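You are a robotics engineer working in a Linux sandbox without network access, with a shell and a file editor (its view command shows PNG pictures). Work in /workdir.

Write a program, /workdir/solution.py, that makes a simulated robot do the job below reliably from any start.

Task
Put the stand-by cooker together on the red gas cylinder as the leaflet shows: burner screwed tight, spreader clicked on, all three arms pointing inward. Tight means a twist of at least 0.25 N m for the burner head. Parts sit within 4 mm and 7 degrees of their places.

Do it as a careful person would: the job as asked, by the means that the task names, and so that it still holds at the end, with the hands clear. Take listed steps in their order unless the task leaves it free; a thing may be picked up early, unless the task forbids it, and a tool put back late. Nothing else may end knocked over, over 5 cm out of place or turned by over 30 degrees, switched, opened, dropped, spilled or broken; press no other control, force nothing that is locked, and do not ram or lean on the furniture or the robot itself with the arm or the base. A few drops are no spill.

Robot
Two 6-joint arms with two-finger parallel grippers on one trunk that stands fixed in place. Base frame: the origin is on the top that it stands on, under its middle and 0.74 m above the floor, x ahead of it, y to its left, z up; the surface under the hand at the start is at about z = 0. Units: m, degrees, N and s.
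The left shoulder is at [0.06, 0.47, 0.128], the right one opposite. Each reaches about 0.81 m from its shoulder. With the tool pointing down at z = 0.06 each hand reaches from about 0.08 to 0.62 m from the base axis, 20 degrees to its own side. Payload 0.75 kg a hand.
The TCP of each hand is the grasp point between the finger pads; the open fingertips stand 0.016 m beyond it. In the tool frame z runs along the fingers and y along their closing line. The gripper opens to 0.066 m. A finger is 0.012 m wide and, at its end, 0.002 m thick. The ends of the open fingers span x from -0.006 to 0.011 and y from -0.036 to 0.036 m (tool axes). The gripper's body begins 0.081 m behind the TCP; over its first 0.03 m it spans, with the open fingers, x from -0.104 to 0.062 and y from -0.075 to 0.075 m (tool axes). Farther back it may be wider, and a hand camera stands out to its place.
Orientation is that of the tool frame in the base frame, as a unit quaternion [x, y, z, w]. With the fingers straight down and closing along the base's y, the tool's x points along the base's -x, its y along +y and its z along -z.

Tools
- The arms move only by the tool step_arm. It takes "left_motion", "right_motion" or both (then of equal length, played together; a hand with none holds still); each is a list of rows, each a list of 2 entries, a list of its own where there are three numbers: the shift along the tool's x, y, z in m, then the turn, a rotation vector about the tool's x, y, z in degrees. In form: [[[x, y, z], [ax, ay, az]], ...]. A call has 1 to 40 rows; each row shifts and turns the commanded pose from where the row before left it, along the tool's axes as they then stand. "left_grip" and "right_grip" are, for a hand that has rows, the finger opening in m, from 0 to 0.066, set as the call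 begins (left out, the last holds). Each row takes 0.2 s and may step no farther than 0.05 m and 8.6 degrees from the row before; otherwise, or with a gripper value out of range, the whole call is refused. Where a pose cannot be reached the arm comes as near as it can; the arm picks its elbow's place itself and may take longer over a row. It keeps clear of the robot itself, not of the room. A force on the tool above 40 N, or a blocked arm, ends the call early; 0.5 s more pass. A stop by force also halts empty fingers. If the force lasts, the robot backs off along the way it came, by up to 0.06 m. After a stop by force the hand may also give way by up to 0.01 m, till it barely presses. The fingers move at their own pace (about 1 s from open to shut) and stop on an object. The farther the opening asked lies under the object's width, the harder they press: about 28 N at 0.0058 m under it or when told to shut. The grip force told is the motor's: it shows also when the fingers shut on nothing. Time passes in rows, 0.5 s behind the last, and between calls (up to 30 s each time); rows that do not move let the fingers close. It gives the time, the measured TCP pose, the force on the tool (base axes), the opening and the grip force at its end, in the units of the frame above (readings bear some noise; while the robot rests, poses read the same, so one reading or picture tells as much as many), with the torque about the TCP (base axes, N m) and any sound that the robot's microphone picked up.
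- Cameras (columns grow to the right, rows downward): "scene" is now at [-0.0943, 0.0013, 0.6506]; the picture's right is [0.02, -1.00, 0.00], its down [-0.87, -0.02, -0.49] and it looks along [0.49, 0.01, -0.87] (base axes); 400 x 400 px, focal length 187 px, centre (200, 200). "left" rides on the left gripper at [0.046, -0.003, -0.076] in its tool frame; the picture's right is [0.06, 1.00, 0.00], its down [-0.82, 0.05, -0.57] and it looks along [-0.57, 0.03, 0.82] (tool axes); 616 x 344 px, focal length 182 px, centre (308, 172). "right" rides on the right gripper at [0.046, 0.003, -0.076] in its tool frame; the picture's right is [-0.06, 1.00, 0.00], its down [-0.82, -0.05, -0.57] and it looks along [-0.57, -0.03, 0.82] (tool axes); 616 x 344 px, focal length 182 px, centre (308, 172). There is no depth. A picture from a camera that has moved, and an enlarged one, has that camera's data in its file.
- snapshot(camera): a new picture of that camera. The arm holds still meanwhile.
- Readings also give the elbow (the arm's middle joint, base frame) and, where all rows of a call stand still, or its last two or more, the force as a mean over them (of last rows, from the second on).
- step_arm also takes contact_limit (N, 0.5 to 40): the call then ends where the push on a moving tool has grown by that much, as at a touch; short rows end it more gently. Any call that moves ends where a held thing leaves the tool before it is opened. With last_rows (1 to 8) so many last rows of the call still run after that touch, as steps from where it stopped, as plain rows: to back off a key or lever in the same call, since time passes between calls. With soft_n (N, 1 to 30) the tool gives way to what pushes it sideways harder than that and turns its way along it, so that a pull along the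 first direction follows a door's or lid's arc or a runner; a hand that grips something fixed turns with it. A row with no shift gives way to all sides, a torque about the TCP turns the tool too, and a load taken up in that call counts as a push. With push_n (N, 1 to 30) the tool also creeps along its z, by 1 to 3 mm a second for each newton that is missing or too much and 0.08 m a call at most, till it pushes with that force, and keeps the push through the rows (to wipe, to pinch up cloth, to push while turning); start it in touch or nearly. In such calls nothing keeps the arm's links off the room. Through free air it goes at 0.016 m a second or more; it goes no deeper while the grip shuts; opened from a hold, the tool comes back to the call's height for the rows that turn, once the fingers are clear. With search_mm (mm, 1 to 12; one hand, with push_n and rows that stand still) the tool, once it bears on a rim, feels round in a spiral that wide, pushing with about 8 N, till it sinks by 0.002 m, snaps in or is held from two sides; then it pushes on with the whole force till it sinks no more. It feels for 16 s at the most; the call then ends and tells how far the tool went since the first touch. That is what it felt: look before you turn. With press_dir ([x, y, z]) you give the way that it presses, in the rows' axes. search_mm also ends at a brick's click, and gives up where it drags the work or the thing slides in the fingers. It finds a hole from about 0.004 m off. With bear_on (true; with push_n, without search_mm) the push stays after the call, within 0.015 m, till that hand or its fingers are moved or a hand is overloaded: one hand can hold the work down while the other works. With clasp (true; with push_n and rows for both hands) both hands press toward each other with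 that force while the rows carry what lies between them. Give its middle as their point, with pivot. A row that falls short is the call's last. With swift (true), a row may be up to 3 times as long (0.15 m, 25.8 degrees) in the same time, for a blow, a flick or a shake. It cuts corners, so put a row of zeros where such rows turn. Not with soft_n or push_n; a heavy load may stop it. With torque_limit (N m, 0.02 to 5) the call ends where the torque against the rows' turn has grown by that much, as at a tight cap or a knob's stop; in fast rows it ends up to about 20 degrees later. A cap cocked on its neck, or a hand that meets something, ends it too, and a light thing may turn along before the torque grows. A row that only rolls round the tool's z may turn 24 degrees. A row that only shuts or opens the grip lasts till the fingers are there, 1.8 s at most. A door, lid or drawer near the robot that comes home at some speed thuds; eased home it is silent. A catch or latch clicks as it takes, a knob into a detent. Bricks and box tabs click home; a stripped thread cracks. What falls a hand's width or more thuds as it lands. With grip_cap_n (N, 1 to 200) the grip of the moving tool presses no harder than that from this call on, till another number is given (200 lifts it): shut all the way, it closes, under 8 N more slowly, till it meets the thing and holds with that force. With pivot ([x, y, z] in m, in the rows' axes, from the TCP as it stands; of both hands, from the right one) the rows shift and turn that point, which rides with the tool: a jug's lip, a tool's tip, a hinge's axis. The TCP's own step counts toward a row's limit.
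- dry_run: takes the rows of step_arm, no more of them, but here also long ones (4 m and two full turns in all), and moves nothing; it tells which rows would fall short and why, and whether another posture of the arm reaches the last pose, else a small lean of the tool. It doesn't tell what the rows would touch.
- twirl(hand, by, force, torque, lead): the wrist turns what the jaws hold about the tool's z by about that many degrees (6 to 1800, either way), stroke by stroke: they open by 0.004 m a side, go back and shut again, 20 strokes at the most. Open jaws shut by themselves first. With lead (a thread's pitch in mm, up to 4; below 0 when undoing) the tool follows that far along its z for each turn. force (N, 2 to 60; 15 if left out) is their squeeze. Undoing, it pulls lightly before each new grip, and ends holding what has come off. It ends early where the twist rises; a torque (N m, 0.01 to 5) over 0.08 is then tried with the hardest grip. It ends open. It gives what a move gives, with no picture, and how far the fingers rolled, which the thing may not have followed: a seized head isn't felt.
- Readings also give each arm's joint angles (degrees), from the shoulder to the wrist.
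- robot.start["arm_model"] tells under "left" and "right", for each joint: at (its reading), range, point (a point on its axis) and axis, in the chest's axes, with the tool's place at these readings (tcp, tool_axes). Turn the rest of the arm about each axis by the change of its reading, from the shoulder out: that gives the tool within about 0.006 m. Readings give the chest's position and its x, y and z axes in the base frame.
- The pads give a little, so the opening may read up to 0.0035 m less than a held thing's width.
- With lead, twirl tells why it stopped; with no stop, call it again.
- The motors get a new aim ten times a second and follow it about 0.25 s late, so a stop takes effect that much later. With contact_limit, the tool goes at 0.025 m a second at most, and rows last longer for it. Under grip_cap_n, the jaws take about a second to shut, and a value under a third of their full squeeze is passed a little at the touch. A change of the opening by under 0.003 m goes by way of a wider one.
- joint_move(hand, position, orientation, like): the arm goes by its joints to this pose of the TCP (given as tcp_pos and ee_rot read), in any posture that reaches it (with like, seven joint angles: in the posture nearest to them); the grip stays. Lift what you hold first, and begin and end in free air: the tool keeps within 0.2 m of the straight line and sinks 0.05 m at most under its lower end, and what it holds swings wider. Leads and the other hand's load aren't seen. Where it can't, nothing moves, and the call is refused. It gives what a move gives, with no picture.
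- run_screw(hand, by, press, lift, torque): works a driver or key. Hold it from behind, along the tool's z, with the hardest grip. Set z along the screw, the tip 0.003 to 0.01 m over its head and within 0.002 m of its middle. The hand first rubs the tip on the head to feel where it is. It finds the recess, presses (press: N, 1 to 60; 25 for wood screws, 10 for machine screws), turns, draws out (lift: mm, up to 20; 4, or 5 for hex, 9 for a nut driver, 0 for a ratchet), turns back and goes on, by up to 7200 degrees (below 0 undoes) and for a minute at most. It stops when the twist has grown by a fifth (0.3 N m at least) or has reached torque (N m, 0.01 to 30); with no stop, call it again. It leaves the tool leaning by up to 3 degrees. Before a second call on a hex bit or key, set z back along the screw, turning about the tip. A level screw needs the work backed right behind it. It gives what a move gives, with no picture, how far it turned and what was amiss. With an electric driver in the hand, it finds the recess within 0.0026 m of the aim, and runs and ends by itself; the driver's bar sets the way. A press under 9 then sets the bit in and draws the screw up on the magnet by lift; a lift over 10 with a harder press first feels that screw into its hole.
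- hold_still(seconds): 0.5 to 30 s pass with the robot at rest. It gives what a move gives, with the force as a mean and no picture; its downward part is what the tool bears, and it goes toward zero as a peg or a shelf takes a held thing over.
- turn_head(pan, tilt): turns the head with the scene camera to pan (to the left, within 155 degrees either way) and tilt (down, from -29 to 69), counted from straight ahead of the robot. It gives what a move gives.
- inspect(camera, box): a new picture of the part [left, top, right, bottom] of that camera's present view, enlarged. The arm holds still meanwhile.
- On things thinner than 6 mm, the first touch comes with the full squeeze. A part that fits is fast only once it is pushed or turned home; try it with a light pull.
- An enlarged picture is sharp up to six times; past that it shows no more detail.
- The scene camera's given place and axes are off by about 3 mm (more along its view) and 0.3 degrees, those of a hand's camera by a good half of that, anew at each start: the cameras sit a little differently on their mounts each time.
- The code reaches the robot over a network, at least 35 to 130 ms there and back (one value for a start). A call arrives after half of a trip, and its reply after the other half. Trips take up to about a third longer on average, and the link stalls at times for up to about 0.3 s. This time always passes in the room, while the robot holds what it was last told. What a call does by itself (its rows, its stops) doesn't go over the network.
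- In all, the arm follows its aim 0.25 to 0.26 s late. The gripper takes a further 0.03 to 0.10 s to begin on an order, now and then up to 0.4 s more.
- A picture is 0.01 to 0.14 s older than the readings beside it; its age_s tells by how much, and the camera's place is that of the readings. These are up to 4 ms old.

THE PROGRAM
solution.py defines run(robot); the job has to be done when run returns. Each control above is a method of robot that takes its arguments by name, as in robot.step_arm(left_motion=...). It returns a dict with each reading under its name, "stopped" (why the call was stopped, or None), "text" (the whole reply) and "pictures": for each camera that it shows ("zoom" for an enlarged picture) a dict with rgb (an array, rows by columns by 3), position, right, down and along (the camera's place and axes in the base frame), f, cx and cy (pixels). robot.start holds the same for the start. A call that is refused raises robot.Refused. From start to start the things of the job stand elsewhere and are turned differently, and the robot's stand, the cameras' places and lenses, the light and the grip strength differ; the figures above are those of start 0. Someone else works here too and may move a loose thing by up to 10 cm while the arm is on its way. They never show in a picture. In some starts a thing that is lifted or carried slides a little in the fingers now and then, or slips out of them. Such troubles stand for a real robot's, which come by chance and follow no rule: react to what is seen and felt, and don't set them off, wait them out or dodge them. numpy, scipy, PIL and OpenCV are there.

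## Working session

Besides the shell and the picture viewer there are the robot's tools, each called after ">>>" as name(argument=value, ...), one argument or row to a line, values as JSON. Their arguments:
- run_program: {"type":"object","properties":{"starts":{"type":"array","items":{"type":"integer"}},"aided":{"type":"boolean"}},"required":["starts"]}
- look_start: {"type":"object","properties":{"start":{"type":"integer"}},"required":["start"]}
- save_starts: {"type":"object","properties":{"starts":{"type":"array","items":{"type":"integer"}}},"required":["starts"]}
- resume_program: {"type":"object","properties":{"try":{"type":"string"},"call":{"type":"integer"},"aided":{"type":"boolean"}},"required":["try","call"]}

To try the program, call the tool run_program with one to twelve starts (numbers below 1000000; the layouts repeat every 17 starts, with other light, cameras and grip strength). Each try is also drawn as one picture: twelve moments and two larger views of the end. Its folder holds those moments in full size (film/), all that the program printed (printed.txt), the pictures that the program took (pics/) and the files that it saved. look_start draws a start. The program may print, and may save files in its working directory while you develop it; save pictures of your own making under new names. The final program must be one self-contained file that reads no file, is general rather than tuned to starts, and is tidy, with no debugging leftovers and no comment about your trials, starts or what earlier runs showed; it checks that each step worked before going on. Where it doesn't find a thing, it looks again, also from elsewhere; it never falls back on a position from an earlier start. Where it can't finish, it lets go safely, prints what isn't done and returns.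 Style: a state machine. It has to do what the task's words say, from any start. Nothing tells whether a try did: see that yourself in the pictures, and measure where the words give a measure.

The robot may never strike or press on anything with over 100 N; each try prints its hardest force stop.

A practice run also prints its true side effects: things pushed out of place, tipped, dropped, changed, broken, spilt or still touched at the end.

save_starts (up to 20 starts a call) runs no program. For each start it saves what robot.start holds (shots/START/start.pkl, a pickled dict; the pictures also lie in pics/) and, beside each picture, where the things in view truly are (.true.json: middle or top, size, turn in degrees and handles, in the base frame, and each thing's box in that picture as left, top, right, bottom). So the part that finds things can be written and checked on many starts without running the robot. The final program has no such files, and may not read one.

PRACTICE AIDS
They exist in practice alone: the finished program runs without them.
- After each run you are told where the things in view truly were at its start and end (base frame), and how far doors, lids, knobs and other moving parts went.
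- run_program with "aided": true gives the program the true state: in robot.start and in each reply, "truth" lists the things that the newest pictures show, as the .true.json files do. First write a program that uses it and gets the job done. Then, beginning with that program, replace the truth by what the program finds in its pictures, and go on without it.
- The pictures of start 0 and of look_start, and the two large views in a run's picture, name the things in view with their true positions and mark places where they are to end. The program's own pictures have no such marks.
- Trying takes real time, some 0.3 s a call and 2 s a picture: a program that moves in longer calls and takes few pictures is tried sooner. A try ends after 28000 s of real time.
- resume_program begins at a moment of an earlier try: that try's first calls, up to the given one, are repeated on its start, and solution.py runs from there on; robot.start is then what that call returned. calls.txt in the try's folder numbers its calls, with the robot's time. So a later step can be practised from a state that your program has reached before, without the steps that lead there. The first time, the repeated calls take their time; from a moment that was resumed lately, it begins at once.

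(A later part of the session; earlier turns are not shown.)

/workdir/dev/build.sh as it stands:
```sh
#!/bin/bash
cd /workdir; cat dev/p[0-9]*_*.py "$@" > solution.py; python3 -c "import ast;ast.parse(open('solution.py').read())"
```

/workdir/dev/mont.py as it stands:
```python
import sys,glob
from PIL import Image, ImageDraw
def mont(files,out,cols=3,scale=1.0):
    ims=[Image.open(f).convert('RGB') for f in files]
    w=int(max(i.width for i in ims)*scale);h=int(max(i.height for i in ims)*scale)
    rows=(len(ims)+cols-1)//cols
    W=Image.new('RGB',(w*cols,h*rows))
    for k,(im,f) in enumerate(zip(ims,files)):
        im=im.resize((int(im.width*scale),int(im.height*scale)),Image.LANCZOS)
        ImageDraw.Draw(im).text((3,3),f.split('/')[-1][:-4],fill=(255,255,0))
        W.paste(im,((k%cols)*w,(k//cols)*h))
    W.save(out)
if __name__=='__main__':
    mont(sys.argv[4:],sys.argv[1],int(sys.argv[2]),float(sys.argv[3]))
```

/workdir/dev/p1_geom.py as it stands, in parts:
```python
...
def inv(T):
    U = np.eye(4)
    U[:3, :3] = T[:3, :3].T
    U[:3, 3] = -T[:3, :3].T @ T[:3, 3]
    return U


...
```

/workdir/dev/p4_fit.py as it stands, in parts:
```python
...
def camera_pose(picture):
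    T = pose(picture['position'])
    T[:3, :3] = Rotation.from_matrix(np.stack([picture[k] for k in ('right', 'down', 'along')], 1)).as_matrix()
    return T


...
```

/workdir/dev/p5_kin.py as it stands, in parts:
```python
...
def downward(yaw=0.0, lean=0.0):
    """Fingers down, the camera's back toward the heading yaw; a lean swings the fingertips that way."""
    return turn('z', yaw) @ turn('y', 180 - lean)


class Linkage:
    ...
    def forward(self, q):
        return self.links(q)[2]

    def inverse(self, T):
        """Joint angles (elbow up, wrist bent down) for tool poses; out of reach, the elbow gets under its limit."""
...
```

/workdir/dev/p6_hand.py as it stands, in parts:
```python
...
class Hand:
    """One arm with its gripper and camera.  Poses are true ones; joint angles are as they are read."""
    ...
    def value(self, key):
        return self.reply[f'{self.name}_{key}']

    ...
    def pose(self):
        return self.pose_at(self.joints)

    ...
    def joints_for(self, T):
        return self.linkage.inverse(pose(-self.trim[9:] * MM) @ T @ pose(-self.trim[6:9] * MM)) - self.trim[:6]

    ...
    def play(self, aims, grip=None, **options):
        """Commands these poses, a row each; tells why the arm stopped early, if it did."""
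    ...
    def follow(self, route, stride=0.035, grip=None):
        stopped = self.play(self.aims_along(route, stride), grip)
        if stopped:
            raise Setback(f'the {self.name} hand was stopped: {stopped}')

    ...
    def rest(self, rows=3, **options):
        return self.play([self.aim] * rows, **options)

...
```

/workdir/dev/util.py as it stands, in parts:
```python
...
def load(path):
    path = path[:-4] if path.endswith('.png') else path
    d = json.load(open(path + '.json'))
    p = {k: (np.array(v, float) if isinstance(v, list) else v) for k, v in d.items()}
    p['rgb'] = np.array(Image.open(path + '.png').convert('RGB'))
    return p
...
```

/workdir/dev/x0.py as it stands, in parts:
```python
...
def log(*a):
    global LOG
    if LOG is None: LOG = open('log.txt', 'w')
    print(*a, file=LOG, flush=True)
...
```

```bash
cd /workdir; cat runs/012_start15/log.txt | cut -c1-220 | head -150; ls runs/012_start15
```

```text
mount [ 2.    0.4  -2.06 -0.09  0.05  0.07]
calib 0.66 0.16 [ 0.01 -0.29  0.14  0.16  0.56 -4.36  0.09 -0.05 -0.1   0.2  -0.94 -0.02]
calib 0.68 0.79 [-0.17 -0.23 -0.01  0.42  0.82 -4.65  0.51 -0.02 -0.48  0.03  0.55  0.09]
calib 0.64 1.18 [-0.25 -0.26  0.08  0.52  0.68 -4.74  0.61 -0.13 -0.49 -0.12  0.33  0.07]
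calib 0.66 1.62 [-0.67 -0.33  0.32  0.76  0.42 -5.12  0.57 -0.14 -0.96 -2.37  0.64  0.11]
  fit arm [ 118.78 -138.37   16.11   -0.07    1.36   90.9 ] moved [-0.81  3.56  1.11  0.83  0.9  -0.1 ] [[0.6, 189.0], [0.67, 189.0]]
  fit arm_near [ 115.13 -138.56   18.44   -0.31    1.44   91.07] moved [-0.17  3.69  2.27 -0.1   0.2   0.17] [[0.71, 182.8]]
  fit arm_at [ 113.48 -139.04   17.68   -0.97    1.45   91.61] moved [-0.43  1.66 -0.78 -0.41  0.44  0.54] [[0.7, 174.0]]
shut t=45.8 p=[ 117.69 -136.15   92.  ] F=[-0.7, 1.1, 3.8] M=[-0.08, 0.02, -0.12] w=0.0092 g=30.4  []
  fit arm_gripped [  50.2    -0.64   55.01 -104.71 -102.98   37.63] moved [ 0.82 -0.06  0.01  0.75  0.17 -0.04] [[0.68, 159.0]]
  fit arm_lifted [  50.97    0.89   54.44 -104.05 -102.81   39.73] moved [ 1.54  0.95 -0.05  1.18 -1.1   0.14] [[0.74, 160.0]]
t=50.5 p=[ 116.97 -138.36  139.78] F=[0.1, 0.6, -4.7] M=[0.14, 0.0, 0.15] w=0.0092 g=31.5  []
=== offset (0, 0)
  fit over [  53.05    0.78   53.22 -100.26 -103.93   39.97] moved [-0.07  2.36 -0.45  1.56 -0.07 -2.72] [[0.62, 161.0], [0.42, 66.0]]
  fit over [225.64  67.08   0.51   0.05  -0.18  -1.  ] moved [-1.34 -0.94  0.51  0.05 -0.18  0.  ] [[0.78, 262.2], [0.88, 74.9]]
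   step [  1.57   0.11 -12.01] [7.1, 11.0, 0.9] want [-0.78 -1.02  3.2   3.94 -2.42 -5.75] got [-0.82  0.09  3.3   3.76 -2.51 -5.88] lag [-0.16 -1.6   0.3   0.38 -0.16 -0.07] 
   step [-0.59  0.04 -9.48] [6.6, 11.6, 1.3] want [ 0.04 -1.14  0.68  0.4  -0.58 -0.25] got [ 0.05 -0.25  0.72  0.45 -0.42 -0.11] lag [ 0.01 -1.55  0.29  0.3  -0.34 -0.24] 
   step [-1.21 -0.64 -0.86] [6.3, 9.7, 0.9] want [-0.01 -0.91  0.73  0.17 -0.83 -0.53] got [ 0.03 -1.09  1.17  0.31 -0.99 -0.66] lag [-0.02 -1.18 -0.15  0.17 -0.15 -0.08] 
   step [-0.23 -1.03 -0.82] [-1.5, -0.3, -0.1] want [-0.04  0.18  0.3   0.09 -0.51 -0.26] got [-0.09  0.06  0.6   0.18 -0.51 -0.57] lag [ 0.06  0.62 -0.35  0.1  -0.18  0.21] 
  fit hover [  54.06    0.95   53.81  -99.87 -103.7    40.69] moved [ 0.14  0.34 -1.12  0.6  -0.25  0.  ] [[0.66, 82.0]]
  fit hover [226.09  67.03   0.42   0.08  -0.27  -1.04] moved [-0.89 -0.98  0.42  0.08 -0.27 -0.04] [[0.86, 97.3]]
settle 1.1157572414451467 [-1.08 -0.15  2.75 -0.05  0.24 -0.01]
   step [0.72 0.67 2.11] [0.3, 0.8, 0.9] want [ 0.01  0.01  0.33  0.24 -0.15 -0.1 ] got [-0.03 -0.08  0.21  0.37 -0.24 -0.33] lag [ 0.06 -0.21  0.16  0.   -0.29  0.18] 
   step [ 0.64  0.71 -3.32] [-3.7, -3.9, -1.7] want [ 0.05  0.1   0.48 -0.   -0.24  0.03] got [-0.    0.54  0.34  0.07 -0.27  0.07] lag [ 0.06  0.15  0.27 -0.17 -0.27  0.11] 
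   step [-0.31  0.69 -3.7 ] [5.8, 12.5, -2.8] want [ 0.05 -0.43  0.49  0.05 -0.29 -0.24] got [ 0.09 -0.06  0.52  0.17 -0.37 -0.42] lag [-0.02 -1.56  0.21 -0.21 -0.2   0.32] 
  fit touch [  52.05    0.67   55.7   -98.77 -102.38   41.95] moved [-0.19 -2.77  0.01  1.79  0.17  0.05] [[0.86, 77.0]]
  fit touch [225.93  67.17   0.41   0.03  -0.18  -1.05] moved [-1.06 -0.84  0.41  0.03 -0.18 -0.05] [[0.86, 134.5]]
touch [ 0.28 -3.23 -6.18  1.86  0.22  0.23]
   step [-0.95  2.04  3.65] [7.7, 14.4, 0.5] want [-0.71 -1.75  4.23  3.05 -3.25 -3.06] got [-0.53 -2.11  4.43  3.28 -3.85 -3.18] lag [-0.36 -1.13  0.02 -0.2   0.39  0.4 ] 
   step [-0.85  2.05  5.97] [0.8, 2.8, 1.9] want [-0.19  0.42  0.37  0.05  0.06 -0.29] got [-0.07  0.02  0.22  0.3  -0.18 -0.3 ] lag [-0.44  0.64  0.21 -0.43  0.27  0.38] 
   step [-0.95  2.23  3.89] [-0.4, 2.3, 1.9] want [-0.12  0.47  0.7   0.03 -0.29 -0.41] got [-0.07  0.36  0.42  0.44 -0.37 -0.28] lag [-0.47  0.51  0.46 -0.59  0.35  0.25] 
   step [-0.58  1.32  2.41] [1.9, 5.7, 5.2] want [-0.05  0.18  0.82 -0.12 -0.45 -0.56] got [-0.09  0.05  0.81  0.52 -0.52 -1.29] lag [-0.09  0.62  0.42 -0.85  0.41  1.  ] 
   step [-0.56  0.72  0.7 ] [0.6, 5.4, 4.0] want [ 0.04  0.21  0.54 -0.35 -0.45  0.31] got [ 0.07  0.1   0.71 -0.   -0.67 -0.13] lag [-0.15  0.7   0.25 -0.72  0.61  0.6 ] 
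   step [-0.35 -0.66  0.49] [2.5, 6.5, 4.2] want [-0.03  0.2   0.35 -0.05 -0.3   0.  ] got [-0.07  0.07  0.44  0.04 -0.19 -0.08] lag [-0.09  0.8   0.19 -0.43  0.45  0.68] 
   step [-2.03 -0.05 -2.58] [-0.3, 4.1, 3.8] want [ 0.04  0.22  0.42  0.22 -0.63 -0.35] got [ 0.04  0.48  0.39  0.53 -0.33 -0.06] lag [-0.13  0.51  0.23 -0.46  0.18  0.57] 
  fit pushed [  49.29    0.69   54.17  -98.9  -102.41   41.97] moved [ 0.08 -0.85  3.04 -0.08 -0.05  0.08] [[0.72, 118.0], [0.75, 69.0]]
  fit pushed [225.68  64.74   1.04   0.18  -0.09  -3.  ] moved [-1.26 -3.28  1.04  0.18 -0.08 -2.  ] [[0.69, 430.6], [0.75, 270.4]]
end [  2.53  -6.21 -31.06   0.34  -0.75   1.79]
[([0.281, 0.071, 0.183], -1.0, 6), ([0.177, -0.12, 0.073], -88.0, 1), ([0.232, -0.118, 0.073], -88.0, 1), ([0.227, 0.065, 0.089], -93.0, 0)]
=== offset (2, 0)
  fit over [  44.45    0.62   56.53  -98.6  -102.33   42.39] moved [ 0.1  -5.08  1.78  0.36 -0.17 -0.05] [[0.78, 162.0], [0.93, 57.0]]
  fit over [225.74  63.93   0.01   0.21  -0.08  -4.17] moved [ 0.1  -0.81 -1.03  0.03  0.01 -1.18] [[0.72, 292.7], [0.87, 76.4]]
   step [ -4.17   3.55 -15.72] [6.7, 13.6, 2.1] want [ 0.22 -4.85  8.73 -0.13 -6.78 -0.24] got [ 0.93 -3.49  9.14 -0.31 -7.41 -0.68] lag [-0.51 -1.86 -0.01 -0.02  0.38  0.24] 
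   step [-5.19  2.21 -8.95] [4.6, 12.0, -3.9] want [-0.71 -1.32  0.08  0.41  0.17  0.11] got [-0.04 -0.58  0.26  0.08  0.06  0.36] lag [-0.86 -2.33 -0.1   0.52  0.35 -0.05] 
   step [-5.6   1.87 -5.16] [6.2, 14.1, -1.3] want [-0.66 -0.7   0.31  0.55 -0.36 -0.58] got [-0.17 -0.11  0.07  0.55  0.14 -0.29] lag [-0.85 -2.39  0.17  0.46 -0.24 -0.14] 
   step [-5.22  1.82 -2.24] [5.4, 13.5, 1.4] want [-0.49 -0.54  0.71  0.23 -0.96 -0.63] got [-0.16 -0.22  0.54  0.65 -0.53 -0.48] lag [-1.09 -2.12  0.29  0.04 -0.33 -0.24] 
  fit hover [  44.23    0.63   56.5   -98.65 -102.36   42.3 ] moved [ 0.02 -0.13  0.18 -0.07  0.03 -0.  ] [[0.92, 77.0]]
  fit hover [226.4   62.39  -0.81   0.19  -0.12  -2.83] moved [ 0.83 -2.32 -1.83  0.01 -0.03  0.17] [[0.61, 158.0]]
settle 1.4587292868694688 [1.19 0.95 2.25 0.21 0.22 0.31]
   step [ 0.46 -0.92 -0.86] [1.1, 2.0, 0.5] want [ 0.1  -0.    0.45  0.26 -0.65  0.11] got [ 0.08  0.    0.49  0.03 -0.55  0.16] lag [-0.11 -0.98  0.12  0.46 -0.35 -0.24] 
   step [ 0.34 -0.86  0.82] [3.1, 7.4, 1.6] want [ 0.02  0.03  0.25  0.38 -0.37 -0.27] got [-0.12  0.03  0.02  0.41  0.06 -0.21] lag [-0.55 -0.98  0.35  0.37 -0.76 -0.41] 
   step [ 0.29 -0.29 -0.79] [2.7, 5.2, 1.7] want [ 0.14  0.03  0.5   0.13 -0.71 -0.28] got [ 0.08 -0.05  0.83  0.42 -0.96 -0.91] lag [-0.05 -0.89 -0.04  0.07 -0.24  0.23] 
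  fit touch [  44.44    0.67   56.29  -98.9  -102.66   42.03] moved [ 0.03  0.29  0.   -0.4  -0.04 -0.01] [[0.93, 73.0]]
  fit touch [227.63  59.34   0.91   0.14  -0.09  -1.9 ] moved [ 2.23 -5.29 -0.11 -0.04  0.    1.1 ] [[0.54, 238.8]]
touch [ 3.28 -1.12 -5.67 -0.56  0.18 -0.72]
   step [ 0.02  1.01 -0.06] [-5.3, -2.6, -1.7] want [-0.59  0.82 -0.85  0.49  1.17 -1.11] got [-0.77  1.04 -1.04  1.12  1.26 -0.94] lag [-1.09 -0.37 -0.52 -0.5   0.13 -0.06] 
   step [0.24 1.39 0.68] [-2.5, -2.8, -3.4] want [ 0.18 -0.14  0.74 -0.33 -0.63 -0.6 ] got [ 0.23  0.    0.48 -0.26 -0.67 -0.65] lag [0. 0. 0. 0. 0. 0.] stopped in row 3 (right hand): the force on the tool changed
  fit pushed [  45.3     0.7    56.67  -99.24 -103.02   41.58] moved [ 0.01  0.35 -0.88 -0.55  0.02 -0.02] [[0.78, 146.0], [0.86, 76.0]]
  fit pushed [226.83  60.4    0.21   0.27   0.08  -5.97] moved [ 1.38 -4.28 -0.81  0.09  0.16 -2.97] [[0.53, 427.8], [0.52, 293.1]]
end [ -0.21  -5.71 -11.83  -0.48   0.11   4.05]
[([0.284, 0.057, 0.2], -1.0, 7), ([0.177, -0.12, 0.073], -88.0, 1), ([0.232, -0.118, 0.073], -88.0, 1), ([0.229, 0.06, 0.089], -98.0, 0)]
=== offset (0, -2)
  fit over [  44.16    0.62   57.51  -99.47 -103.35   41.21] moved [-0.03 -1.41  0.2  -0.44  0.   -0.05] [[0.79, 163.0], [0.92, 59.0]]
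  fit over [226.65  60.41  -0.19   0.28   0.1   -8.03] moved [-0.19 -0.   -0.4   0.01  0.02 -2.07] [[0.72, 367.3], [0.83, 112.7]]
   step [-0.01  0.89 -9.69] [5.9, 9.3, 4.2] want [ 1.58 -2.74  4.58 -5.11 -4.91  8.17] got [ 1.69 -1.69  4.41 -5.29 -4.77  8.1 ] lag [ 0.09 -1.55  0.57 -0.01 -0.39  0.27] 
   step [-0.82 -1.12 -6.78] [5.4, 8.9, 1.0] want [-0.11 -1.01  0.71  0.39 -0.67 -0.24] got [-0.1  -0.57  0.97  0.33 -0.54 -0.08] lag [-0.21 -1.78  0.27  0.26 -0.49 -0.36] 
   step [-0.52 -1.71 -3.76] [4.0, 7.2, 0.2] want [-0.01 -0.4   0.26  0.27 -0.66 -0.47] got [-0.05 -0.24  0.46  0.2  -0.38 -0.52] lag [-0.   -1.86  0.13  0.32 -0.74 -0.29] 
   step [-0.28  0.23 -0.4 ] [4.3, 7.6, 0.2] want [ 0.04 -0.12  0.33  0.29 -0.8  -0.27] got [ 0.04  0.05  0.09  0.36 -0.52 -0.42] lag [-0.04 -1.97  0.4   0.24 -0.97 -0.15] 
  fit hover [  44.26    0.55   57.46  -99.52 -103.35   41.13] moved [-0.07  0.11 -0.03 -0.05  0.05  0.01] [[0.9, 75.0]]
  fit hover [227.34  59.98   0.13   0.23   0.08  -8.11] moved [ 0.55 -0.36 -0.09 -0.04 -0.   -2.14] [[0.76, 184.3]]
settle 0.6418101582192302 [ 0.61 -1.87  2.85 -0.05 -0.35  0.15]
   step [0.26 1.41 2.18] [2.8, 2.1, 7.2] want [ 0.15  0.01  0.33 -0.43 -0.53  0.18] got [ 0.05  0.06  0.03 -0.02 -0.5   0.2 ] lag [ 0.27 -0.56  0.1  -0.28 -0.25 -0.05] 
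   step [0.33 1.67 4.16] [2.4, 2.5, 9.0] want [ 0.1  -0.01  0.62 -0.27 -0.35 -0.22] got [ 0.05 -0.27  0.58  0.11 -0.76  0.06] lag [ 0.3  -0.25  0.   -0.41  0.17 -0.14] 
   step [0.55 2.58 6.04] [-2.3, -2.8, 10.8] want [ 0.05  0.3   0.36 -0.23  0.08 -0.49] got [ 0.06  0.02  0.08  0.09 -0.31 -0.33] lag [ 0.09  0.74  0.27 -0.51  0.34 -0.17] 
  fit touch [  44.84    0.57   57.43  -99.6  -103.45   40.94] moved [ 0.    0.44 -0.39 -0.18  0.04 -0.03] [[0.93, 75.0]]
  fit touch [226.75  60.72  -0.74   0.76   0.29  -6.61] moved [-0.12  0.3  -0.95  0.48  0.23 -0.65] [[0.74, 125.5]]
touch [-0.35 -3.15  3.8  -0.7   0.35 -1.85]
search t=156.8 p=[300.89  39.78 230.25] F=[-3.4, -7.7, 6.0] M=[0.11, -0.01, -0.04] w=0.0092 g=30.7  ['the right tool went since the first touch: [-0.0003, -0.0039, -0.0027]'] foot [-0.34  1.87  1.08  0.1   0.21 -1.59]
  fit pushed [  44.89    0.61   54.87 -100.39 -104.14   40.17] moved [ 0.01  1.81  1.81 -1.1  -0.06  0.09] [[0.79, 163.0], [0.93, 80.0]]
  fit pushed [227.47  59.61   0.26   0.23  -0.05  -8.14] moved [ 0.71 -0.72  0.05 -0.03 -0.14 -2.17] [[0.67, 400.5], [0.79, 207.5]]
end [-0.53  1.87  1.35 -1.5  -0.23  0.02]
[([0.284, 0.049, 0.215], -7.0, 6), ([0.177, -0.12, 0.073], -88.0, 1), ([0.232, -0.118, 0.073], -88.0, 1), ([0.229, 0.06, 0.089], -98.0, 0)]
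=== offset (-2, 2)
  fit over [  47.91    0.85   53.06 -100.31 -103.71   40.65] moved [ 0.12  3.45 -0.73  0.46 -0.04  0.21] [[0.76, 163.0], [0.83, 77.0]]
  fit over [227.69  58.92   0.54   0.07  -0.15  -8.41] moved [ 0.32 -0.65  0.28 -0.15 -0.1  -0.27] [[0.7, 391.9], [0.8, 184.7]]
   step [ 0.26 -0.97 -5.68] [-1.6, -4.1, 5.2] want [ 0.5   0.22  0.04 -1.16 -1.44  0.93] got [ 0.39  0.55  0.43 -0.99 -1.57  0.77] lag [ 0.31  0.17 -0.38 -0.37 -0.12  0.36] 
   step [ 0.12 -0.93 -4.81] [-0.1, -1.1, -0.1] want [ 0.11 -0.32 -0.25 -0.13 -0.    0.09] got [ 0.17  0.09 -0.25 -0.53  0.23  0.2 ] lag [ 0.23 -0.91 -0.4   0.06 -0.17  0.21] 
   step [-0.28 -0.42 -3.93] [3.7, 4.6, 6.6] want [-0.06 -0.4   0.14  0.45 -0.36 -0.19] got [ 0.    0.03 -0.03  0.21  0.   -0.26] lag [-0.04 -1.09  0.57  0.44 -0.5  -0.13] 
   step [-0.37 -0.06 -3.14] [3.5, 5.5, 7.4] want [-0.06 -0.42  0.3   0.28 -0.5   0.  ] got [-0.14 -0.07  0.24  0.5  -0.31  0.17] lag [-0.12 -1.16  0.59  0.17 -0.49 -0.12] 
  fit hover [  47.16    0.62   53.5  -100.12 -103.36   40.78] moved [-0.2  -0.85  0.19  0.35  0.16  0.02] [[0.83, 81.0]]
  fit hover [227.52  59.09   0.38   0.04  -0.08  -8.5 ] moved [ 0.13 -0.5   0.12 -0.19 -0.04 -0.36] [[0.81, 184.6]]
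settle 2.429523118460663 [ 0.09  1.64  1.81 -0.05 -0.51 -0.16]
   step [-0.86 -0.04  0.92] [0.8, 0.5, 6.0] want [-0.07  0.04  0.22 -0.2  -0.3  -0.46] got [-0.2   0.02  0.11  0.28 -0.02 -0.52] lag [-0.09 -0.6   0.42 -0.11 -0.58 -0.12] 
   step [-0.58  0.48  2.42] [0.7, 1.0, 7.3] want [ 0.12  0.05  0.37 -0.37 -0.56 -0.09] got [ 0.04 -0.18  0.45  0.1  -0.68 -0.01] lag [ 0.27 -0.39  0.32 -0.26 -0.33 -0.22] 
   step [-0.29  1.19  4.03] [-1.0, -4.8, 9.3] want [ 0.09  0.26  0.18 -0.36 -0.15 -0.24] got [ 0.02 -0.2   0.51  0.34 -0.73 -0.68] lag [ 0.32  0.49  0.01 -0.65  0.23  0.24] 
  fit touch [  47.28    0.56   54.61  -99.68 -102.79   41.27] moved [-0.05 -0.68 -0.88  0.73  0.1   0.03] [[0.86, 80.0]]
  fit touch [227.46  59.05   0.49   0.04  -0.04  -8.52] moved [ 0.07 -0.55  0.23 -0.19 -0.   -0.38] [[0.81, 184.9]]
touch [-1.68  0.05  0.07 -0.13  0.26  0.03]
search t=191.3 p=[300.07  37.31 223.6 ] F=[-1.6, -1.3, -1.9] M=[0.03, -0.14, -0.06] w=0.0092 g=30.5 stopped in row 10 (right hand): it sank and bears again, or is held from two sides; the commanded pose is now the measur
  fit pushed [  45.32    0.81   52.56 -100.07 -103.37   41.21] moved [ 0.28  0.04  2.83 -0.57 -0.37  0.05] [[0.76, 161.4], [0.76, 88.0]]
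  fit pushed [227.76  58.73   0.58   0.18  -0.09  -8.92] moved [ 0.42 -0.83  0.32 -0.05 -0.04 -0.79] [[0.66, 418.0], [0.78, 283.1]]
end [ 0.84  5.73 -4.37  0.15 -0.87  1.23]
[([0.283, 0.045, 0.209], -6.0, 5), ([0.177, -0.12, 0.073], -88.0, 1), ([0.232, -0.118, 0.073], -88.0, 1), ([0.229, 0.059, 0.089], -99.0, 0)]
=== offset (0, 0)
  fit over [  49.67    0.97   50.39 -100.22 -102.78   41.55] moved [ 0.02  4.65 -1.44  0.37  0.1   0.38] [[0.74, 160.8], [0.73, 75.0]]
  fit over [228.08  58.27   0.42   0.08  -0.15  -9.11] moved [ 0.39 -0.4  -0.16 -0.1  -0.07 -0.18] [[0.68, 383.5], [0.79, 161.7]]
   step [ 0.07  0.55 -9.54] [-1.2, -1.6, 0.6] want [ 1.18  0.83 -0.17 -1.89 -3.13  2.23] got [ 1.17  1.78 -0.15 -1.75 -3.09  2.01] lag [ 0.21 -0.45 -0.42 -0.34 -0.28  0.42] 
   step [-0.43  0.68 -8.89] [5.6, 11.3, 4.3] want [ 0.01 -0.93  0.39  0.01 -0.44  0.  ] got [ 0.04 -0.13  0.6   0.21 -0.62 -0.15] lag [-0.02 -1.3   0.2  -0.27 -0.1   0.24] 
   step [-0.49  0.8  -6.25] [6.9, 12.2, 2.3] want [-0.02 -0.77  0.2  -0.06 -0.23 -0.06] got [ 0.18 -0.17  0.24 -0.36 -0.35 -0.08] lag [-0.2  -1.74  0.2   0.24 -0.02 -0.18] 
   step [-1.35 -1.21 -3.29] [4.9, 9.6, 1.4] want [-0.2  -0.56  0.36  0.45 -0.29 -0.2 ] got [-0.14 -0.54  0.77  0.45 -0.3  -0.25] lag [-0.26 -1.64 -0.21  0.2  -0.03 -0.13] 
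  fit hover [  49.26    0.96   51.01  -99.92 -102.48   42.06] moved [-0.01 -0.73 -0.16  0.51 -0.1   0.03] [[0.83, 81.0]]
  fit hover [227.84  58.34   0.61   0.07  -0.13  -9.17] moved [ 0.13 -0.37  0.03 -0.11 -0.05 -0.25] [[0.85, 128.6]]
settle 0.7728639647941888 [ 0.35 -0.18  2.34  0.02  0.06  0.04]
   step [-0.25 -0.16 -0.32] [2.0, 4.3, 2.9] want [-0.07  0.02  0.31  0.21 -0.3  -0.22] got [-0.11 -0.07  0.56  0.43 -0.52 -0.15] lag [-0.13 -0.91 -0.53  0.09  0.09 -0.13] 
   step [0.7  0.98 0.96] [-1.0, -0.4, 0.8] want [ 0.05  0.13  0.04 -0.09 -0.09 -0.24] got [ 0.11  0.05  0.14 -0.06 -0.5  -0.77] lag [-0.1  -0.18 -0.5  -0.18  0.46  0.41] 
   step [0.66 0.91 2.64] [0.3, 1.7, 4.0] want [-0.06  0.12  0.19  0.1   0.11  0.35] got [-0.05  0.03 -0.04  0.06  0.05  0.28] lag [-0.16 -0.11 -0.26  0.18  0.15  0.37] 
  fit touch [  50.41    1.07   53.01  -99.14 -101.6    43.38] moved [ 0.09 -0.59 -2.24  1.38 -0.2   0.13] [[0.81, 82.0]]
  fit touch [227.67  58.45   0.36   0.11  -0.12  -9.06] moved [-0.05 -0.29 -0.22 -0.07 -0.03 -0.14] [[0.82, 117.0]]
touch [-0.41 -1.72 -2.42  1.   -0.08  0.02]
   step [-1.82  2.62  1.26] [-1.6, -1.9, -2.2] want [-0.17 -0.88  2.53  1.59 -2.33 -1.77] got [ 0.08 -0.16  0.94  0.89 -0.97 -0.31] lag [0. 0. 0. 0. 0. 0.] stopped in row 3 (right hand): the force on the tool changed
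  fit pushed [  48.86    0.58   50.16 -100.12 -101.45   42.31] moved [-0.44  0.97  3.11 -0.82  0.61  0.39] [[0.75, 161.4], [0.77, 81.0]]
  fit pushed [227.24  58.08   1.03   0.06   0.07  -9.31] moved [-0.42 -0.72  0.46 -0.14  0.15 -0.39] [[0.73, 356.7], [0.82, 122.1]]
end [ 1.64 -2.08 -2.44 -0.3   0.33  0.43]
[([0.283, 0.055, 0.212], -8.0, 7), ([0.177, -0.12, 0.073], -88.0, 1), ([0.232, -0.118, 0.073], -88.0, 1), ([0.229, 0.059, 0.089], -99.0, 0)]
   step [-1.56 -1.43 -2.62] [3.1, 5.9, -0.9] want [-0.28 -0.33  1.31  0.77 -1.45 -0.5 ] got [-0.35  0.06  0.84  0.82 -0.32 -0.39] lag [-0.12 -2.13  0.15  0.12 -0.75  0.19] 
   step [ 0.31 -0.36 -3.03] [4.6, 7.5, -0.1] want [ 0.07 -0.35  0.95  0.15 -1.62 -0.38] got [ 0.06 -0.1   1.02 -0.07 -1.65  0.09] lag [ 0.08 -2.04 -0.01  0.35 -0.5  -0.26] 
   step [ 0.18 -0.22 -1.29] [5.9, 8.4, 1.3] want [ 0.   -0.19  0.41  0.42 -0.45 -0.75] got [ 0.03  0.01  0.21  0.03 -0.26  0.03] lag [-0.06 -2.    0.19  0.68 -0.7  -0.73] 
   step [ 0.01 -0.99 -2.26] [5.0, 8.8, 0.9] want [-0.03 -0.15  0.66  0.59 -0.68 -1.06] got [ 0.05 -0.11  0.88  0.08 -0.78 -0.36] lag [-0.11 -1.84 -0.06  0.96 -0.56 -0.81] 
search t=242.3 p=[304.61  47.79 176.36] F=[0.3, 0.8, 0.0] M=[0.02, -0.12, 0.0] w=0.0092 g=30.8 stopped in row 10 (right hand): it sank and bears again, or is held from two sides; the commanded pose is now the measured on
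[{'name': 'pot support arm', 'centre': [0.339, 0.106, 0.004], 'size': [0.047, 0.008, 0.115], 'yaw': 4.0, 'tilt': 90, 'foot_top_z': [0.0, 0.008]}, {'name': 'pot support arm', 'centre': [0.177, -0.12, 0.073], 'size': [0.04
  fit arm [ 175.48 -139.28   17.72    0.25    0.51   91.93] moved [-2.75  1.89  2.72  0.49  0.16  0.93] [[0.69, 229.0], [0.68, 229.0]]
  fit arm_near [ 175.5  -139.08   18.16    0.76   -0.03   91.93] moved [ 0.2  -0.02  0.43 -0.04 -0.67 -0.  ] [[0.69, 229.0]]
  fit arm_at [ 175.45 -138.6    17.66    1.24   -0.41   91.94] moved [ 0.47  0.03 -0.5   0.06 -0.54  0.02] [[0.7, 229.0]]
shut t=262.2 p=[ 176.14 -138.95   85.89] F=[-0.2, 0.9, 4.4] M=[-0.17, -0.01, 0.04] w=0.0071 g=31.3  []
  fit arm_gripped [ -0.02   0.1   68.57  -0.05 179.49   0.24] moved [ 0.46  0.09 -0.35 -0.1  -0.13 -0.15] [[0.63, 221.0]]
  fit arm_lifted [ -0.16  -0.52  68.55  -0.29 179.33   0.68] moved [ 0.14 -0.62  0.02 -0.28 -0.16 -0.15] [[0.81, 225.0]]
t=266.9 p=[ 175.44 -141.38  130.16] F=[0.3, 1.6, -4.5] M=[0.16, 0.03, -0.04] w=0.0071 g=31.1  []
=== offset (0, 0)
  fit over [   1.91   -0.31   67.88    0.22 -178.76   -0.41] moved [-2.06  0.2   0.69  0.17  1.91  0.05] [[0.7, 224.0], [0.84, 78.0]]
  fit over [229.36  57.02   1.31  -0.11  -0.07 -10.17] moved [ 0.52 -0.9   1.31 -0.1  -0.07 -0.17] [[0.51, 163.5], [0.81, 123.5]]
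   step [ -0.29  -1.32 -13.15] [3.5, 14.8, 5.4] want [ 0.62 -2.66  4.92 -1.21 -4.86  1.14] got [ 0.58 -1.71  5.92 -1.13 -5.2   0.96] lag [ 0.25 -1.45 -0.6  -0.28  0.09  0.38] 
   step [-0.07 -1.6  -8.26] [0.5, 2.6, -3.5] want [ 0.05 -1.13 -0.21 -0.07 -0.28  0.18] got [ 0.13 -0.41  0.22 -0.31 -0.17  0.58] lag [-0.07 -1.98 -0.83 -0.03 -0.09 -0.05] 
   step [-0.49  0.81 -1.1 ] [2.4, 8.8, 1.1] want [-0.08 -0.89  0.34  0.23 -0.72 -0.39] got [-0.04 -0.9   0.59  0.3  -1.04 -0.48] lag [-0.24 -1.78 -0.64  0.13  0.26 -0.1 ] 
   step [-0.95 -0.64  1.76] [1.6, 7.6, 1.4] want [-0.04 -0.14  0.51 -0.07 -0.27  0.1 ] got [-0.02  0.01 -0.09  0.05  0.39 -0.01] lag [-0.03 -1.94  0.   -0.19 -0.47  0.14] 
  fit hover [   2.62    0.01   68.22    0.24 -178.52   -0.11] moved [-0.71  0.32 -0.35  0.19  0.24 -0.01] [[0.92, 81.0]]
  fit hover [229.44  56.87   2.    -0.05  -0.   -10.29] moved [ 0.63 -1.04  2.   -0.05 -0.01 -0.29] [[0.8, 126.3]]
settle 1.5611065244392448 [ 0.34 -0.07  1.48 -0.04 -0.06 -0.  ]
   step [-0.8  -1.08 -1.88] [2.6, 8.7, 0.0] want [-0.01 -0.11  0.47  0.07 -0.32  0.  ] got [ 0.01 -0.1   0.82  0.14 -0.33 -0.1 ] lag [-0.03 -1.77 -0.84 -0.01  0.3   0.06] 
   step [-0.8  -1.08  0.01] [0.8, 4.6, -1.2] want [-0.02 -0.08  0.07 -0.07 -0.33  0.11] got [ 0.    0.02 -0.11 -0.    0.09 -0.  ] lag [-0.03 -1.88 -0.59 -0.31 -0.12  0.2 ] 
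   step [-0.18  0.74  1.57] [2.9, 10.8, 2.5] want [-0.02 -0.18  0.59 -0.07 -0.76  0.11] got [ 0.02 -0.08  0.12 -0.08 -0.52  0.42] lag [-0.05 -1.9  -0.15 -0.3  -0.1  -0.12] 
calls.txt
data.pkl
film
film.png
log.txt
pics
printed.txt
solution.py
v001_arm.jpg
v002_arm.jpg
v003_arm_near.jpg
v004_arm_at.jpg
v005_arm_gripped.jpg
v006_arm_lifted.jpg
v007_over.jpg
v008_over.jpg
v009_hover.jpg
v010_touch.jpg
v011_pushed.jpg
v012_pushed.jpg
v013_over.jpg
v014_over.jpg
v015_hover.jpg
v016_touch.jpg
v017_pushed.jpg
v018_pushed.jpg
v019_over.jpg
v020_over.jpg
v021_hover.jpg
v022_touch.jpg
v023_pushed.jpg
v024_pushed.jpg
v025_over.jpg
v026_over.jpg
v027_hover.jpg
v028_touch.jpg
v029_pushed.jpg
v030_pushed.jpg
v031_over.jpg
v032_over.jpg
v033_hover.jpg
v034_touch.jpg
v035_pushed.jpg
v036_pushed.jpg
v037_arm.jpg
v038_arm.jpg
v039_arm_near.jpg
v040_arm_at.jpg
v041_arm_gripped.jpg
v042_arm_lifted.jpg
v043_over.jpg
v044_over.jpg
v045_hover.jpg
v046_touch.jpg
v047_pushed.jpg
v048_pushed.jpg
v049_over.jpg
v050_over.jpg
v051_hover.jpg
v052_touch.jpg
v053_pushed.jpg
v054_pushed.jpg
v055_over.jpg
v056_over.jpg
v057_hover.jpg
v058_touch.jpg
v059_pushed.jpg
v060_pushed.jpg
v061_over.jpg
v062_over.jpg
v063_hover.jpg
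v064_touch.jpg
v065_pushed.jpg
v066_pushed.jpg
v067_over.jpg
v068_over.jpg
v069_hover.jpg
v070_touch.jpg
v071_pushed.jpg
v072_pushed.jpg
```

View /workdir/start0/pics/000_scene.png

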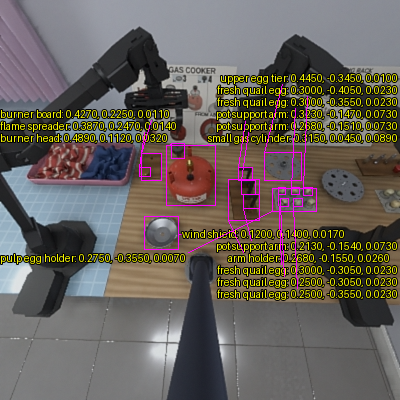

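```bash
cd /workdir; ls runs/012_start15/pics | head -20; ls runs/012_start15/pics | wc -l; python3 dev/mont.py /tmp/m.png 3 0.6 runs/012_start15/v037* runs/012_start15/v038* runs/012_start15/v040* runs/012_start15/v043* runs/012_start15/v044* runs/012_start15/v045* runs/012_start15/v001* runs/012_start15/v002* runs/012_start15/v004*; python3 -c "
import json
for t in json.load(open('shots/15/pics/000_scene.true.json'))['things']: print(t)"
```

```text
000_left.json
000_left.png
000_right.json
000_right.png
000_scene.json
000_scene.png
005_scene.json
005_scene.png
009_right.json
009_right.png
012_right.json
012_right.png
016_right.json
016_right.png
020_right.json
020_right.png
025_right.json
025_right.png
026_zoom.json
026_zoom.png
212
{'name': 'small gas cylinder', 'centre': [0.227, 0.068, 0.089], 'size': [0.177, 0.177, 0.178], 'yaw': -91.0, 'tilt': 0, 'foot_top_z': [0.0, 0.178], 'box': [182, 150, 239, 216]}
{'name': 'wind shield', 'centre': [0.102, 0.261, 0.017], 'size': [0.112, 0.112, 0.033], 'yaw': -86.0, 'tilt': 0, 'foot_top_z': [0.0, 0.033], 'box': [126, 195, 161, 228]}
{'name': 'pot support arm', 'centre': [0.122, -0.119, 0.073], 'size': [0.047, 0.008, 0.115], 'yaw': -89.0, 'tilt': 1, 'foot_top_z': [0.015, 0.131], 'box': [259, 221, 277, 237]}
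{'name': 'pot support arm', 'centre': [0.177, -0.118, 0.073], 'size': [0.047, 0.008, 0.115], 'yaw': -89.0, 'tilt': 1, 'foot_top_z': [0.015, 0.131], 'box': [262, 204, 279, 220]}
{'name': 'pot support arm', 'centre': [0.232, -0.117, 0.073], 'size': [0.047, 0.008, 0.115], 'yaw': -89.0, 'tilt': 1, 'foot_top_z': [0.015, 0.131], 'box': [264, 187, 281, 204]}
{'name': 'burner head', 'centre': [0.375, 0.171, 0.032], 'size': [0.052, 0.051, 0.063], 'yaw': 52.0, 'tilt': 0, 'foot_top_z': [0.0, 0.063], 'box': [186, 143, 200, 160]}
{'name': 'flame spreader', 'centre': [0.277, 0.246, 0.014], 'size': [0.044, 0.043, 0.012], 'yaw': 105.0, 'tilt': 0, 'foot_top_z': [0.008, 0.02], 'box': [161, 166, 173, 177]}
{'name': 'burner board', 'centre': [0.344, 0.231, 0.011], 'size': [0.08, 0.14, 0.022], 'yaw': -87.0, 'tilt': 0, 'foot_top_z': [0.0, 0.022], 'box': [164, 145, 188, 177]}
{'name': 'arm holder', 'centre': [0.177, -0.122, 0.026], 'size': [0.09, 0.17, 0.052], 'yaw': -89.0, 'tilt': 0, 'foot_top_z': [0.0, 0.052], 'box': [243, 196, 277, 250]}
{'name': 'stand-by cooker leaflet', 'centre': [0.537, 0.095, 0.133], 'size': [0.42, 0.193, 0.265], 'yaw': -90.0, 'tilt': 0, 'foot_top_z': [0.0, 0.265], 'box': [167, 48, 287, 161]}
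{'name': 'fresh quail egg', 'centre': [0.2, -0.255, 0.023], 'size': [0.034, 0.027, 0.027], 'yaw': 139.0, 'tilt': 90, 'foot_top_z': [0.006, 0.04], 'box': [299, 220, 309, 229]}
{'name': 'fresh quail egg', 'centre': [0.15, -0.255, 0.023], 'size': [0.034, 0.027, 0.027], 'yaw': 127.0, 'tilt': 90, 'foot_top_z': [0.006, 0.04], 'box': [299, 235, 308, 243]}
{'name': 'fresh quail egg', 'centre': [0.2, -0.305, 0.023], 'size': [0.034, 0.027, 0.027], 'yaw': -177.0, 'tilt': 90, 'foot_top_z': [0.006, 0.04], 'box': [315, 224, 325, 233]}
{'name': 'upper egg tier', 'centre': [0.345, -0.295, 0.01], 'size': [0.156, 0.154, 0.02], 'yaw': -90.0, 'tilt': 0, 'foot_top_z': [0.0, 0.02], 'box': [292, 174, 337, 213]}
{'name': 'fresh quail egg', 'centre': [0.15, -0.305, 0.023], 'size': [0.034, 0.027, 0.027], 'yaw': 49.0, 'tilt': 90, 'foot_top_z': [0.006, 0.04], 'box': [315, 239, 325, 248]}
{'name': 'pulp egg holder', 'centre': [0.175, -0.305, 0.007], 'size': [0.15, 0.1, 0.014], 'yaw': -90.0, 'tilt': 0, 'foot_top_z': [0.0, 0.014], 'box': [292, 218, 341, 259]}
```

View /tmp/m.png

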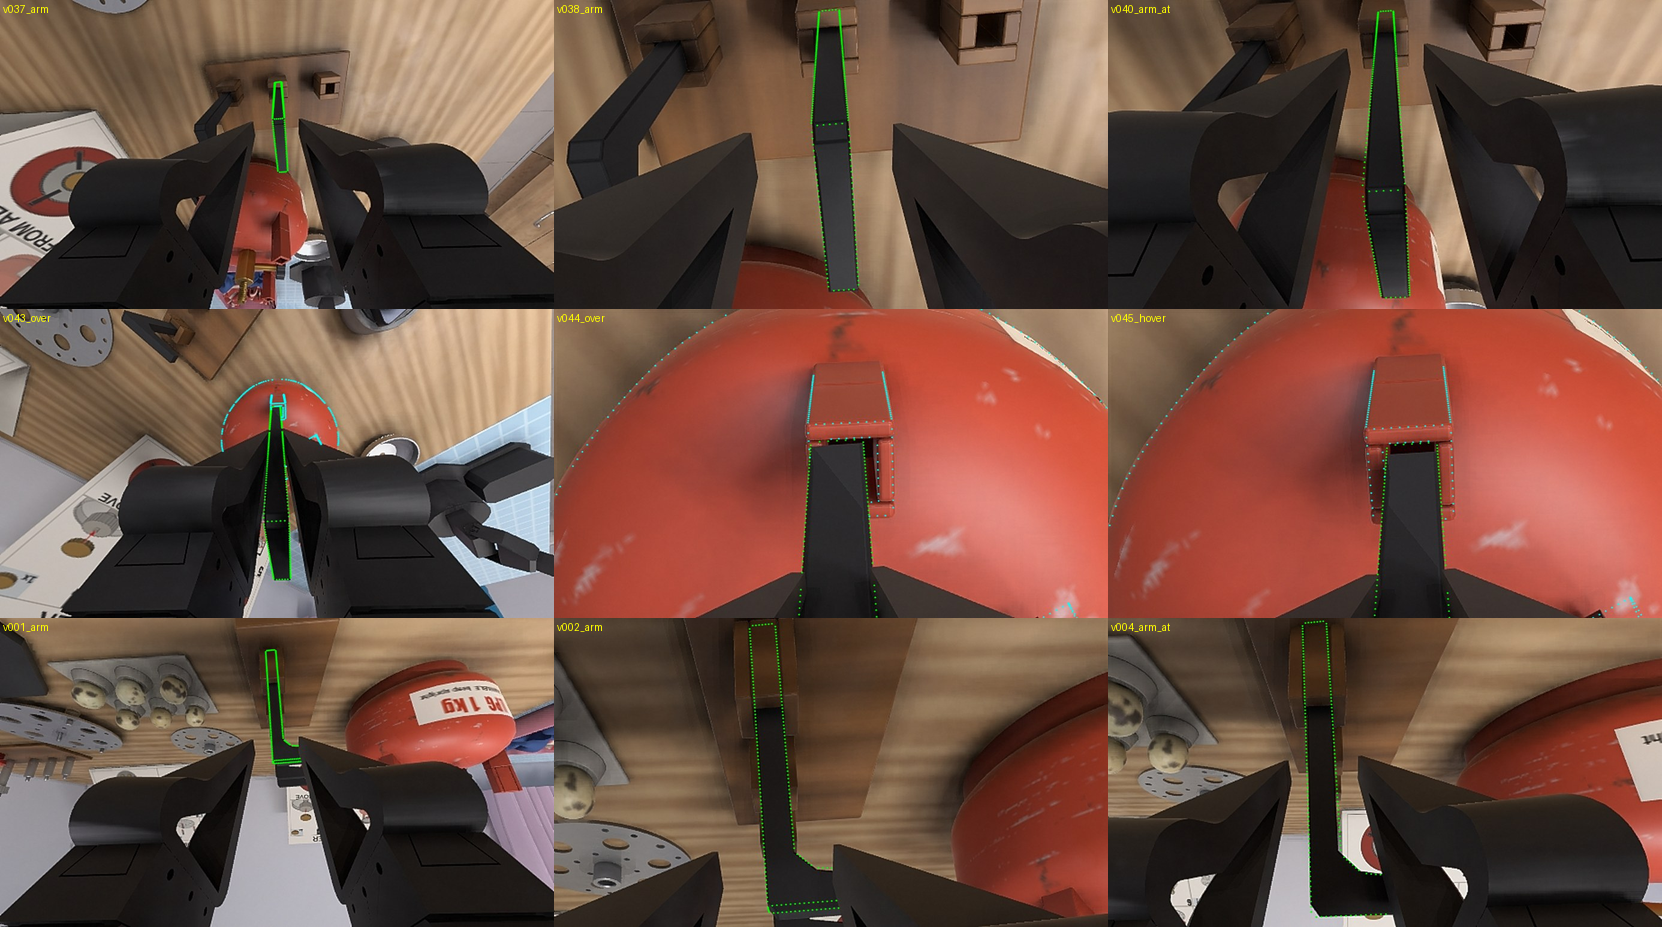

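```bash
cd /workdir; cat dev/e4.py | head -70; echo ------; cat dev/e5.py; ls runs/007_start0 runs/008_start0 | head -30
```

```text
import pickle
np.set_printoptions(precision=4, suppress=True, linewidth=160)
def readpose(r, h):
    T = np.eye(4); T[:3, :3] = Rotation.from_quat(r[h + '_ee_rot']).as_matrix(); T[:3, 3] = r[h + '_tcp_pos']; return T
def joints(r, h): return np.array(r[h + '_joint angles'])[[0, 1, 3, 4, 5, 6]]
class H:
    def __init__(s, robot, h):
        s.robot, s.h = robot, h
        s.K = Linkage(robot.start['arm_model'][h], robot.start['chest position'])
        s.r = robot.start; s.aim = readpose(s.r, h)
    def path(s, Ts, **kw):
        rows = []
        for T in Ts:
            D = inv(s.aim) @ T; rows.append([D[:3, 3].tolist(), (rotvec(D) / DEG).tolist()]); s.aim = T
        for i in range(0, len(rows), 40):
            s.r = s.robot.step_arm(**{s.h + '_motion': rows[i:i + 40]}, **kw)
        s.read = readpose(s.r, s.h)
        return s.r
    def joint(s, q):
        q0 = s.K.inverse(s.aim)
        n = 1
        while True:
            Ts = s.K.forward(np.linspace(q0, q, n + 1))
            g = np.array([gap(a, b) for a, b in zip(Ts, Ts[1:])]).max(0)
            if g[0] < 0.035 and g[1] < 8: break
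            n += 1
        return s.path(Ts[1:])
def run(robot):
    rng = np.random.default_rng(1)
    Hs = {h: H(robot, h) for h in ('left', 'right')}
    cyl = [t for t in robot.start['truth'] if 'cylinder' in t['name']][0]
    c = np.array(cyl['centre']); c[2] = 0.14
    log = []
    park = np.array([5, -37, 102, 0, 114, 5.])
    for h in Hs:
        print(gap(Hs[h].K.forward(joints(robot.start, h)), Hs[h].aim), Hs[h].K.inverse(Hs[h].aim), Hs[h].K.crook)
        Hs[h].joint(park)
    robot.turn_head(pan=8, tilt=52)
    pic = robot.snapshot(camera='scene')['pictures']['scene']
    v = View(pic, Body(None, camera_pose(pic)), np.eye(4)); u = v.project(c)
    z = robot.inspect(camera='scene', box=[int(u[0] - 36), int(u[1] - 36), int(u[0] + 36), int(u[1] + 36)])
    log.append(('scene', z))
    for h, A in Hs.items():
        k = 0
        while k < 14:
            T = pose(c + [rng.uniform(-.2, .1), rng.uniform(-.25, .25), rng.uniform(.1, .22)]) @ turn('z', rng.uniform(-180, 180)) @ turn('x', rng.normal() * 12) @ downward(0, rng.uniform(-30, 45))
            q = A.K.inverse(T)
            if (q < A.K.limits[:, 0] + 5).any() or (q > A.K.limits[:, 1] - 8).any() or q[2] < 25 or abs(q[3]) > 70 or abs(q[5]) > 130 or q[4] < 25: continue
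            l = apply(inv(T), c) - [0.046, 0, -0.076]
            if angle(l, [-0.2, 0, 0.95]) > 14: continue
            if A.K.forward(np.linspace(A.K.inverse(A.aim), q, 20))[:, 2, 3].min() < 0.23: continue
            r = A.joint(q); k += 1
            print(h, q.round(1), (joints(r, h) - q).round(1), r['stopped'])
            p = robot.snapshot(camera=h)
            log.append((h, r, p, q))
        T = pose(c + [-0.02, -0.08 * A.K.side, 0.1]) @ downward(60 * A.K.side, 20)
        A.joint(A.K.inverse(T))
        for ax in range(3):
            o = []
            for d in [0.5, 1, 1.5, 2, 2.5, 3, 2.5, 2, 1.5, 1, .5, 0, -1, -2, 0]:
                A.path([pose(np.eye(3)[ax] * d * MM) @ T]); o.append((A.read[:3, 3] - T[:3, 3]) * 1000)
            print(np.array(o).T.round(1))
        A.joint(park)
    pickle.dump((cyl, robot.start, log), open('log.pkl', 'wb'))
------
def run(robot):
    import sys; sys.stdout = open('log.txt', 'w')
    L, R = H(robot, 'left'), H(robot, 'right')
    park = np.array([5, -37, 102, 0, 114, 5.])
    R.joint(park)
    # joint deadband
    q0 = L.K.inverse(pose([0.3, 0.12, 0.25]) @ downward(-60, 15)); L.joint(q0)
    for A in (1.5, 1.0, 0.7):
      for rep in (1, 2):
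        L.path([L.K.forward(q0 + 2)] * 2)
        L.path([L.K.forward(q0 + A * (-1) ** (k + 1) * (1 - k / 8)) for k in range(9) for _ in range(rep)]); print('dither', A, rep, (L.K.inverse(L.read) - q0).round(2))
    for d in (3, -3, 0.5):
        T = L.K.forward(q0 + d)
        r = robot.joint_move(hand='left', position=T[:3, 3].tolist(), orientation=Rotation.from_matrix(T[:3, :3]).as_quat().tolist())
        L.aim = T; print('jm', (L.K.inverse(readpose(r, 'left')) - q0 - d).round(2), r['t'])
        r = L.path([T] * 3); print('  then', (L.K.inverse(L.read) - q0 - d).round(2), r['t'])
    print(r['text'])
    # touch the table
    T = pose([0.24, 0.27, 0.25]) @ downward(-60, 0); L.joint(L.K.inverse(T))
    L.path([shift(z=-0.03 * k) @ T for k in range(1, 8)]); T = L.aim
    print('above', L.read[:3, 3], L.r['left_ft_force'])
    for k in range(18):
        r = L.path([shift(z=-0.002 * (k + 1)) @ T]); print('%.4f' % L.aim[2, 3], L.read[:3, 3], r['left_ft_force'], r['left_moment'], r['stopped'])
    L.path([T] * 2)
    for lim in (3, 6):
        r = L.path([shift(z=-0.004 * k) @ T for k in range(1, 12)], contact_limit=lim); print(L.read[:3, 3], r['text'][:260], r['stopped'])
        L.aim = L.read; r = L.path([L.aim] * 3); print(L.read[:3, 3], r['left_ft_force'])
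        r = L.path([T] * 3); print('back', (L.read[:3, 3] - T[:3, 3]), r['left_ft_force'])
    r = L.path([T] * 12, push_n=6); print(L.read[:3, 3], r['text'][:300], r['stopped'])
    L.aim = L.read; r = L.path([T] * 3); print('back', (L.read[:3, 3] - T[:3, 3]), r['left_ft_force'])
    L.path([shift(z=0.03 * k) @ T for k in range(1, 8)])
    # self collision
    for q4 in (100, 110, 120):
        q = np.array([50, 10, 60, 0, q4, 0.]); L.joint(q)
        for s in (1, -1):
            r = robot.dry_run(left_motion=[[[0, 0, 0], [0, 0, 10 * s]]] * 17); print(q4, s, r['text'])
    print(r.keys())
    # side views of the left gripper
    L.joint(L.K.inverse(pose([0.25, 0.13, 0.27]) @ downward(0, 0))); L.path([L.aim] * 6, left_grip=0.066)
    R.joint(R.K.inverse(pose([0.25, -0.12, 0.36]) @ downward(90, 70)))
    for yaw in (0, -90):
        L.joint(L.K.inverse(pose([0.25, 0.13, 0.27]) @ downward(yaw, 0))); r = robot.hold_still(seconds=1)
        robot.snapshot(camera='right'); robot.inspect(camera='right', box=[154, 20, 462, 192]); robot.snapshot(camera='left')
        print(r['left_tcp_pos'], r['left_ee_rot'])
    sys.stdout.flush()
runs/007_start0:
calls.txt
film
film.png
log.txt
pics
printed.txt
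solution.py

runs/008_start0:
calls.txt
film
film.png
log.txt
pics
printed.txt
solution.py
```

```bash
cd /workdir; cat > dev/x3.py <<'EOF'
def run(robot):
    import time
    L, R = Hand(robot, 'left'), Hand(robot, 'right')
    R.follow([R.PARK]); L.follow([L.PARK])
    h = R; out = []
    for pi, T in enumerate((pose([0.28, 0.0, 0.25]) @ downward(60, 8), pose([0.2, -0.03, 0.25]) @ downward(20, 25))):
        q0 = h.joints_for(T); h.follow([q0]); h.rest(4); log('posture', q0, h.joints - q0)
        for j, d in ((4, 0.06), (3, 0.06), (0, 0.04), (2, 0.08), (1, 0.2)):
            if pi == 1 and j in (2,): continue
            q = h.linkage.inverse(h.aim); r0 = h.joints; a0 = q.copy(); rec = []
            for k, s in enumerate([1] * 14 + [-1] * 24 + [1] * 10):
                q[j] += s * d
                h.play([h.linkage.forward(q)])
                rec.append(np.r_[q[j] - a0[j], h.joints - r0])
                if pi == 0 and j in (4, 3, 0) and k % 3 == 0:
                    p = robot.inspect(camera='right', box=[256, 0, 360, 58])['pictures']['zoom']
                    out.append((j, k, h.joints, p['rgb'][::1, ::1].mean(2).astype(np.uint8), p['f'], h.linkage.inverse(camera_pose(p) @ inv(h.read_mount))))
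            rec = np.array(rec)
            log('joint', j, 'aim - read at start', (a0 - r0)[j]); log(' aim', rec[:, 0]); log(' got', rec[:, 1 + j]); log(' others max', np.abs(rec[:, 1:]).max(0))
    pickle.dump(out, open('data.pkl', 'wb'))
    log(h.reply['text']); log(h.value('tcp_pos'), h.value('ee_rot'), h.value('joint angles'))
EOF
dev/build.sh dev/x0.py dev/x3.py
```

```text
(no output)
```

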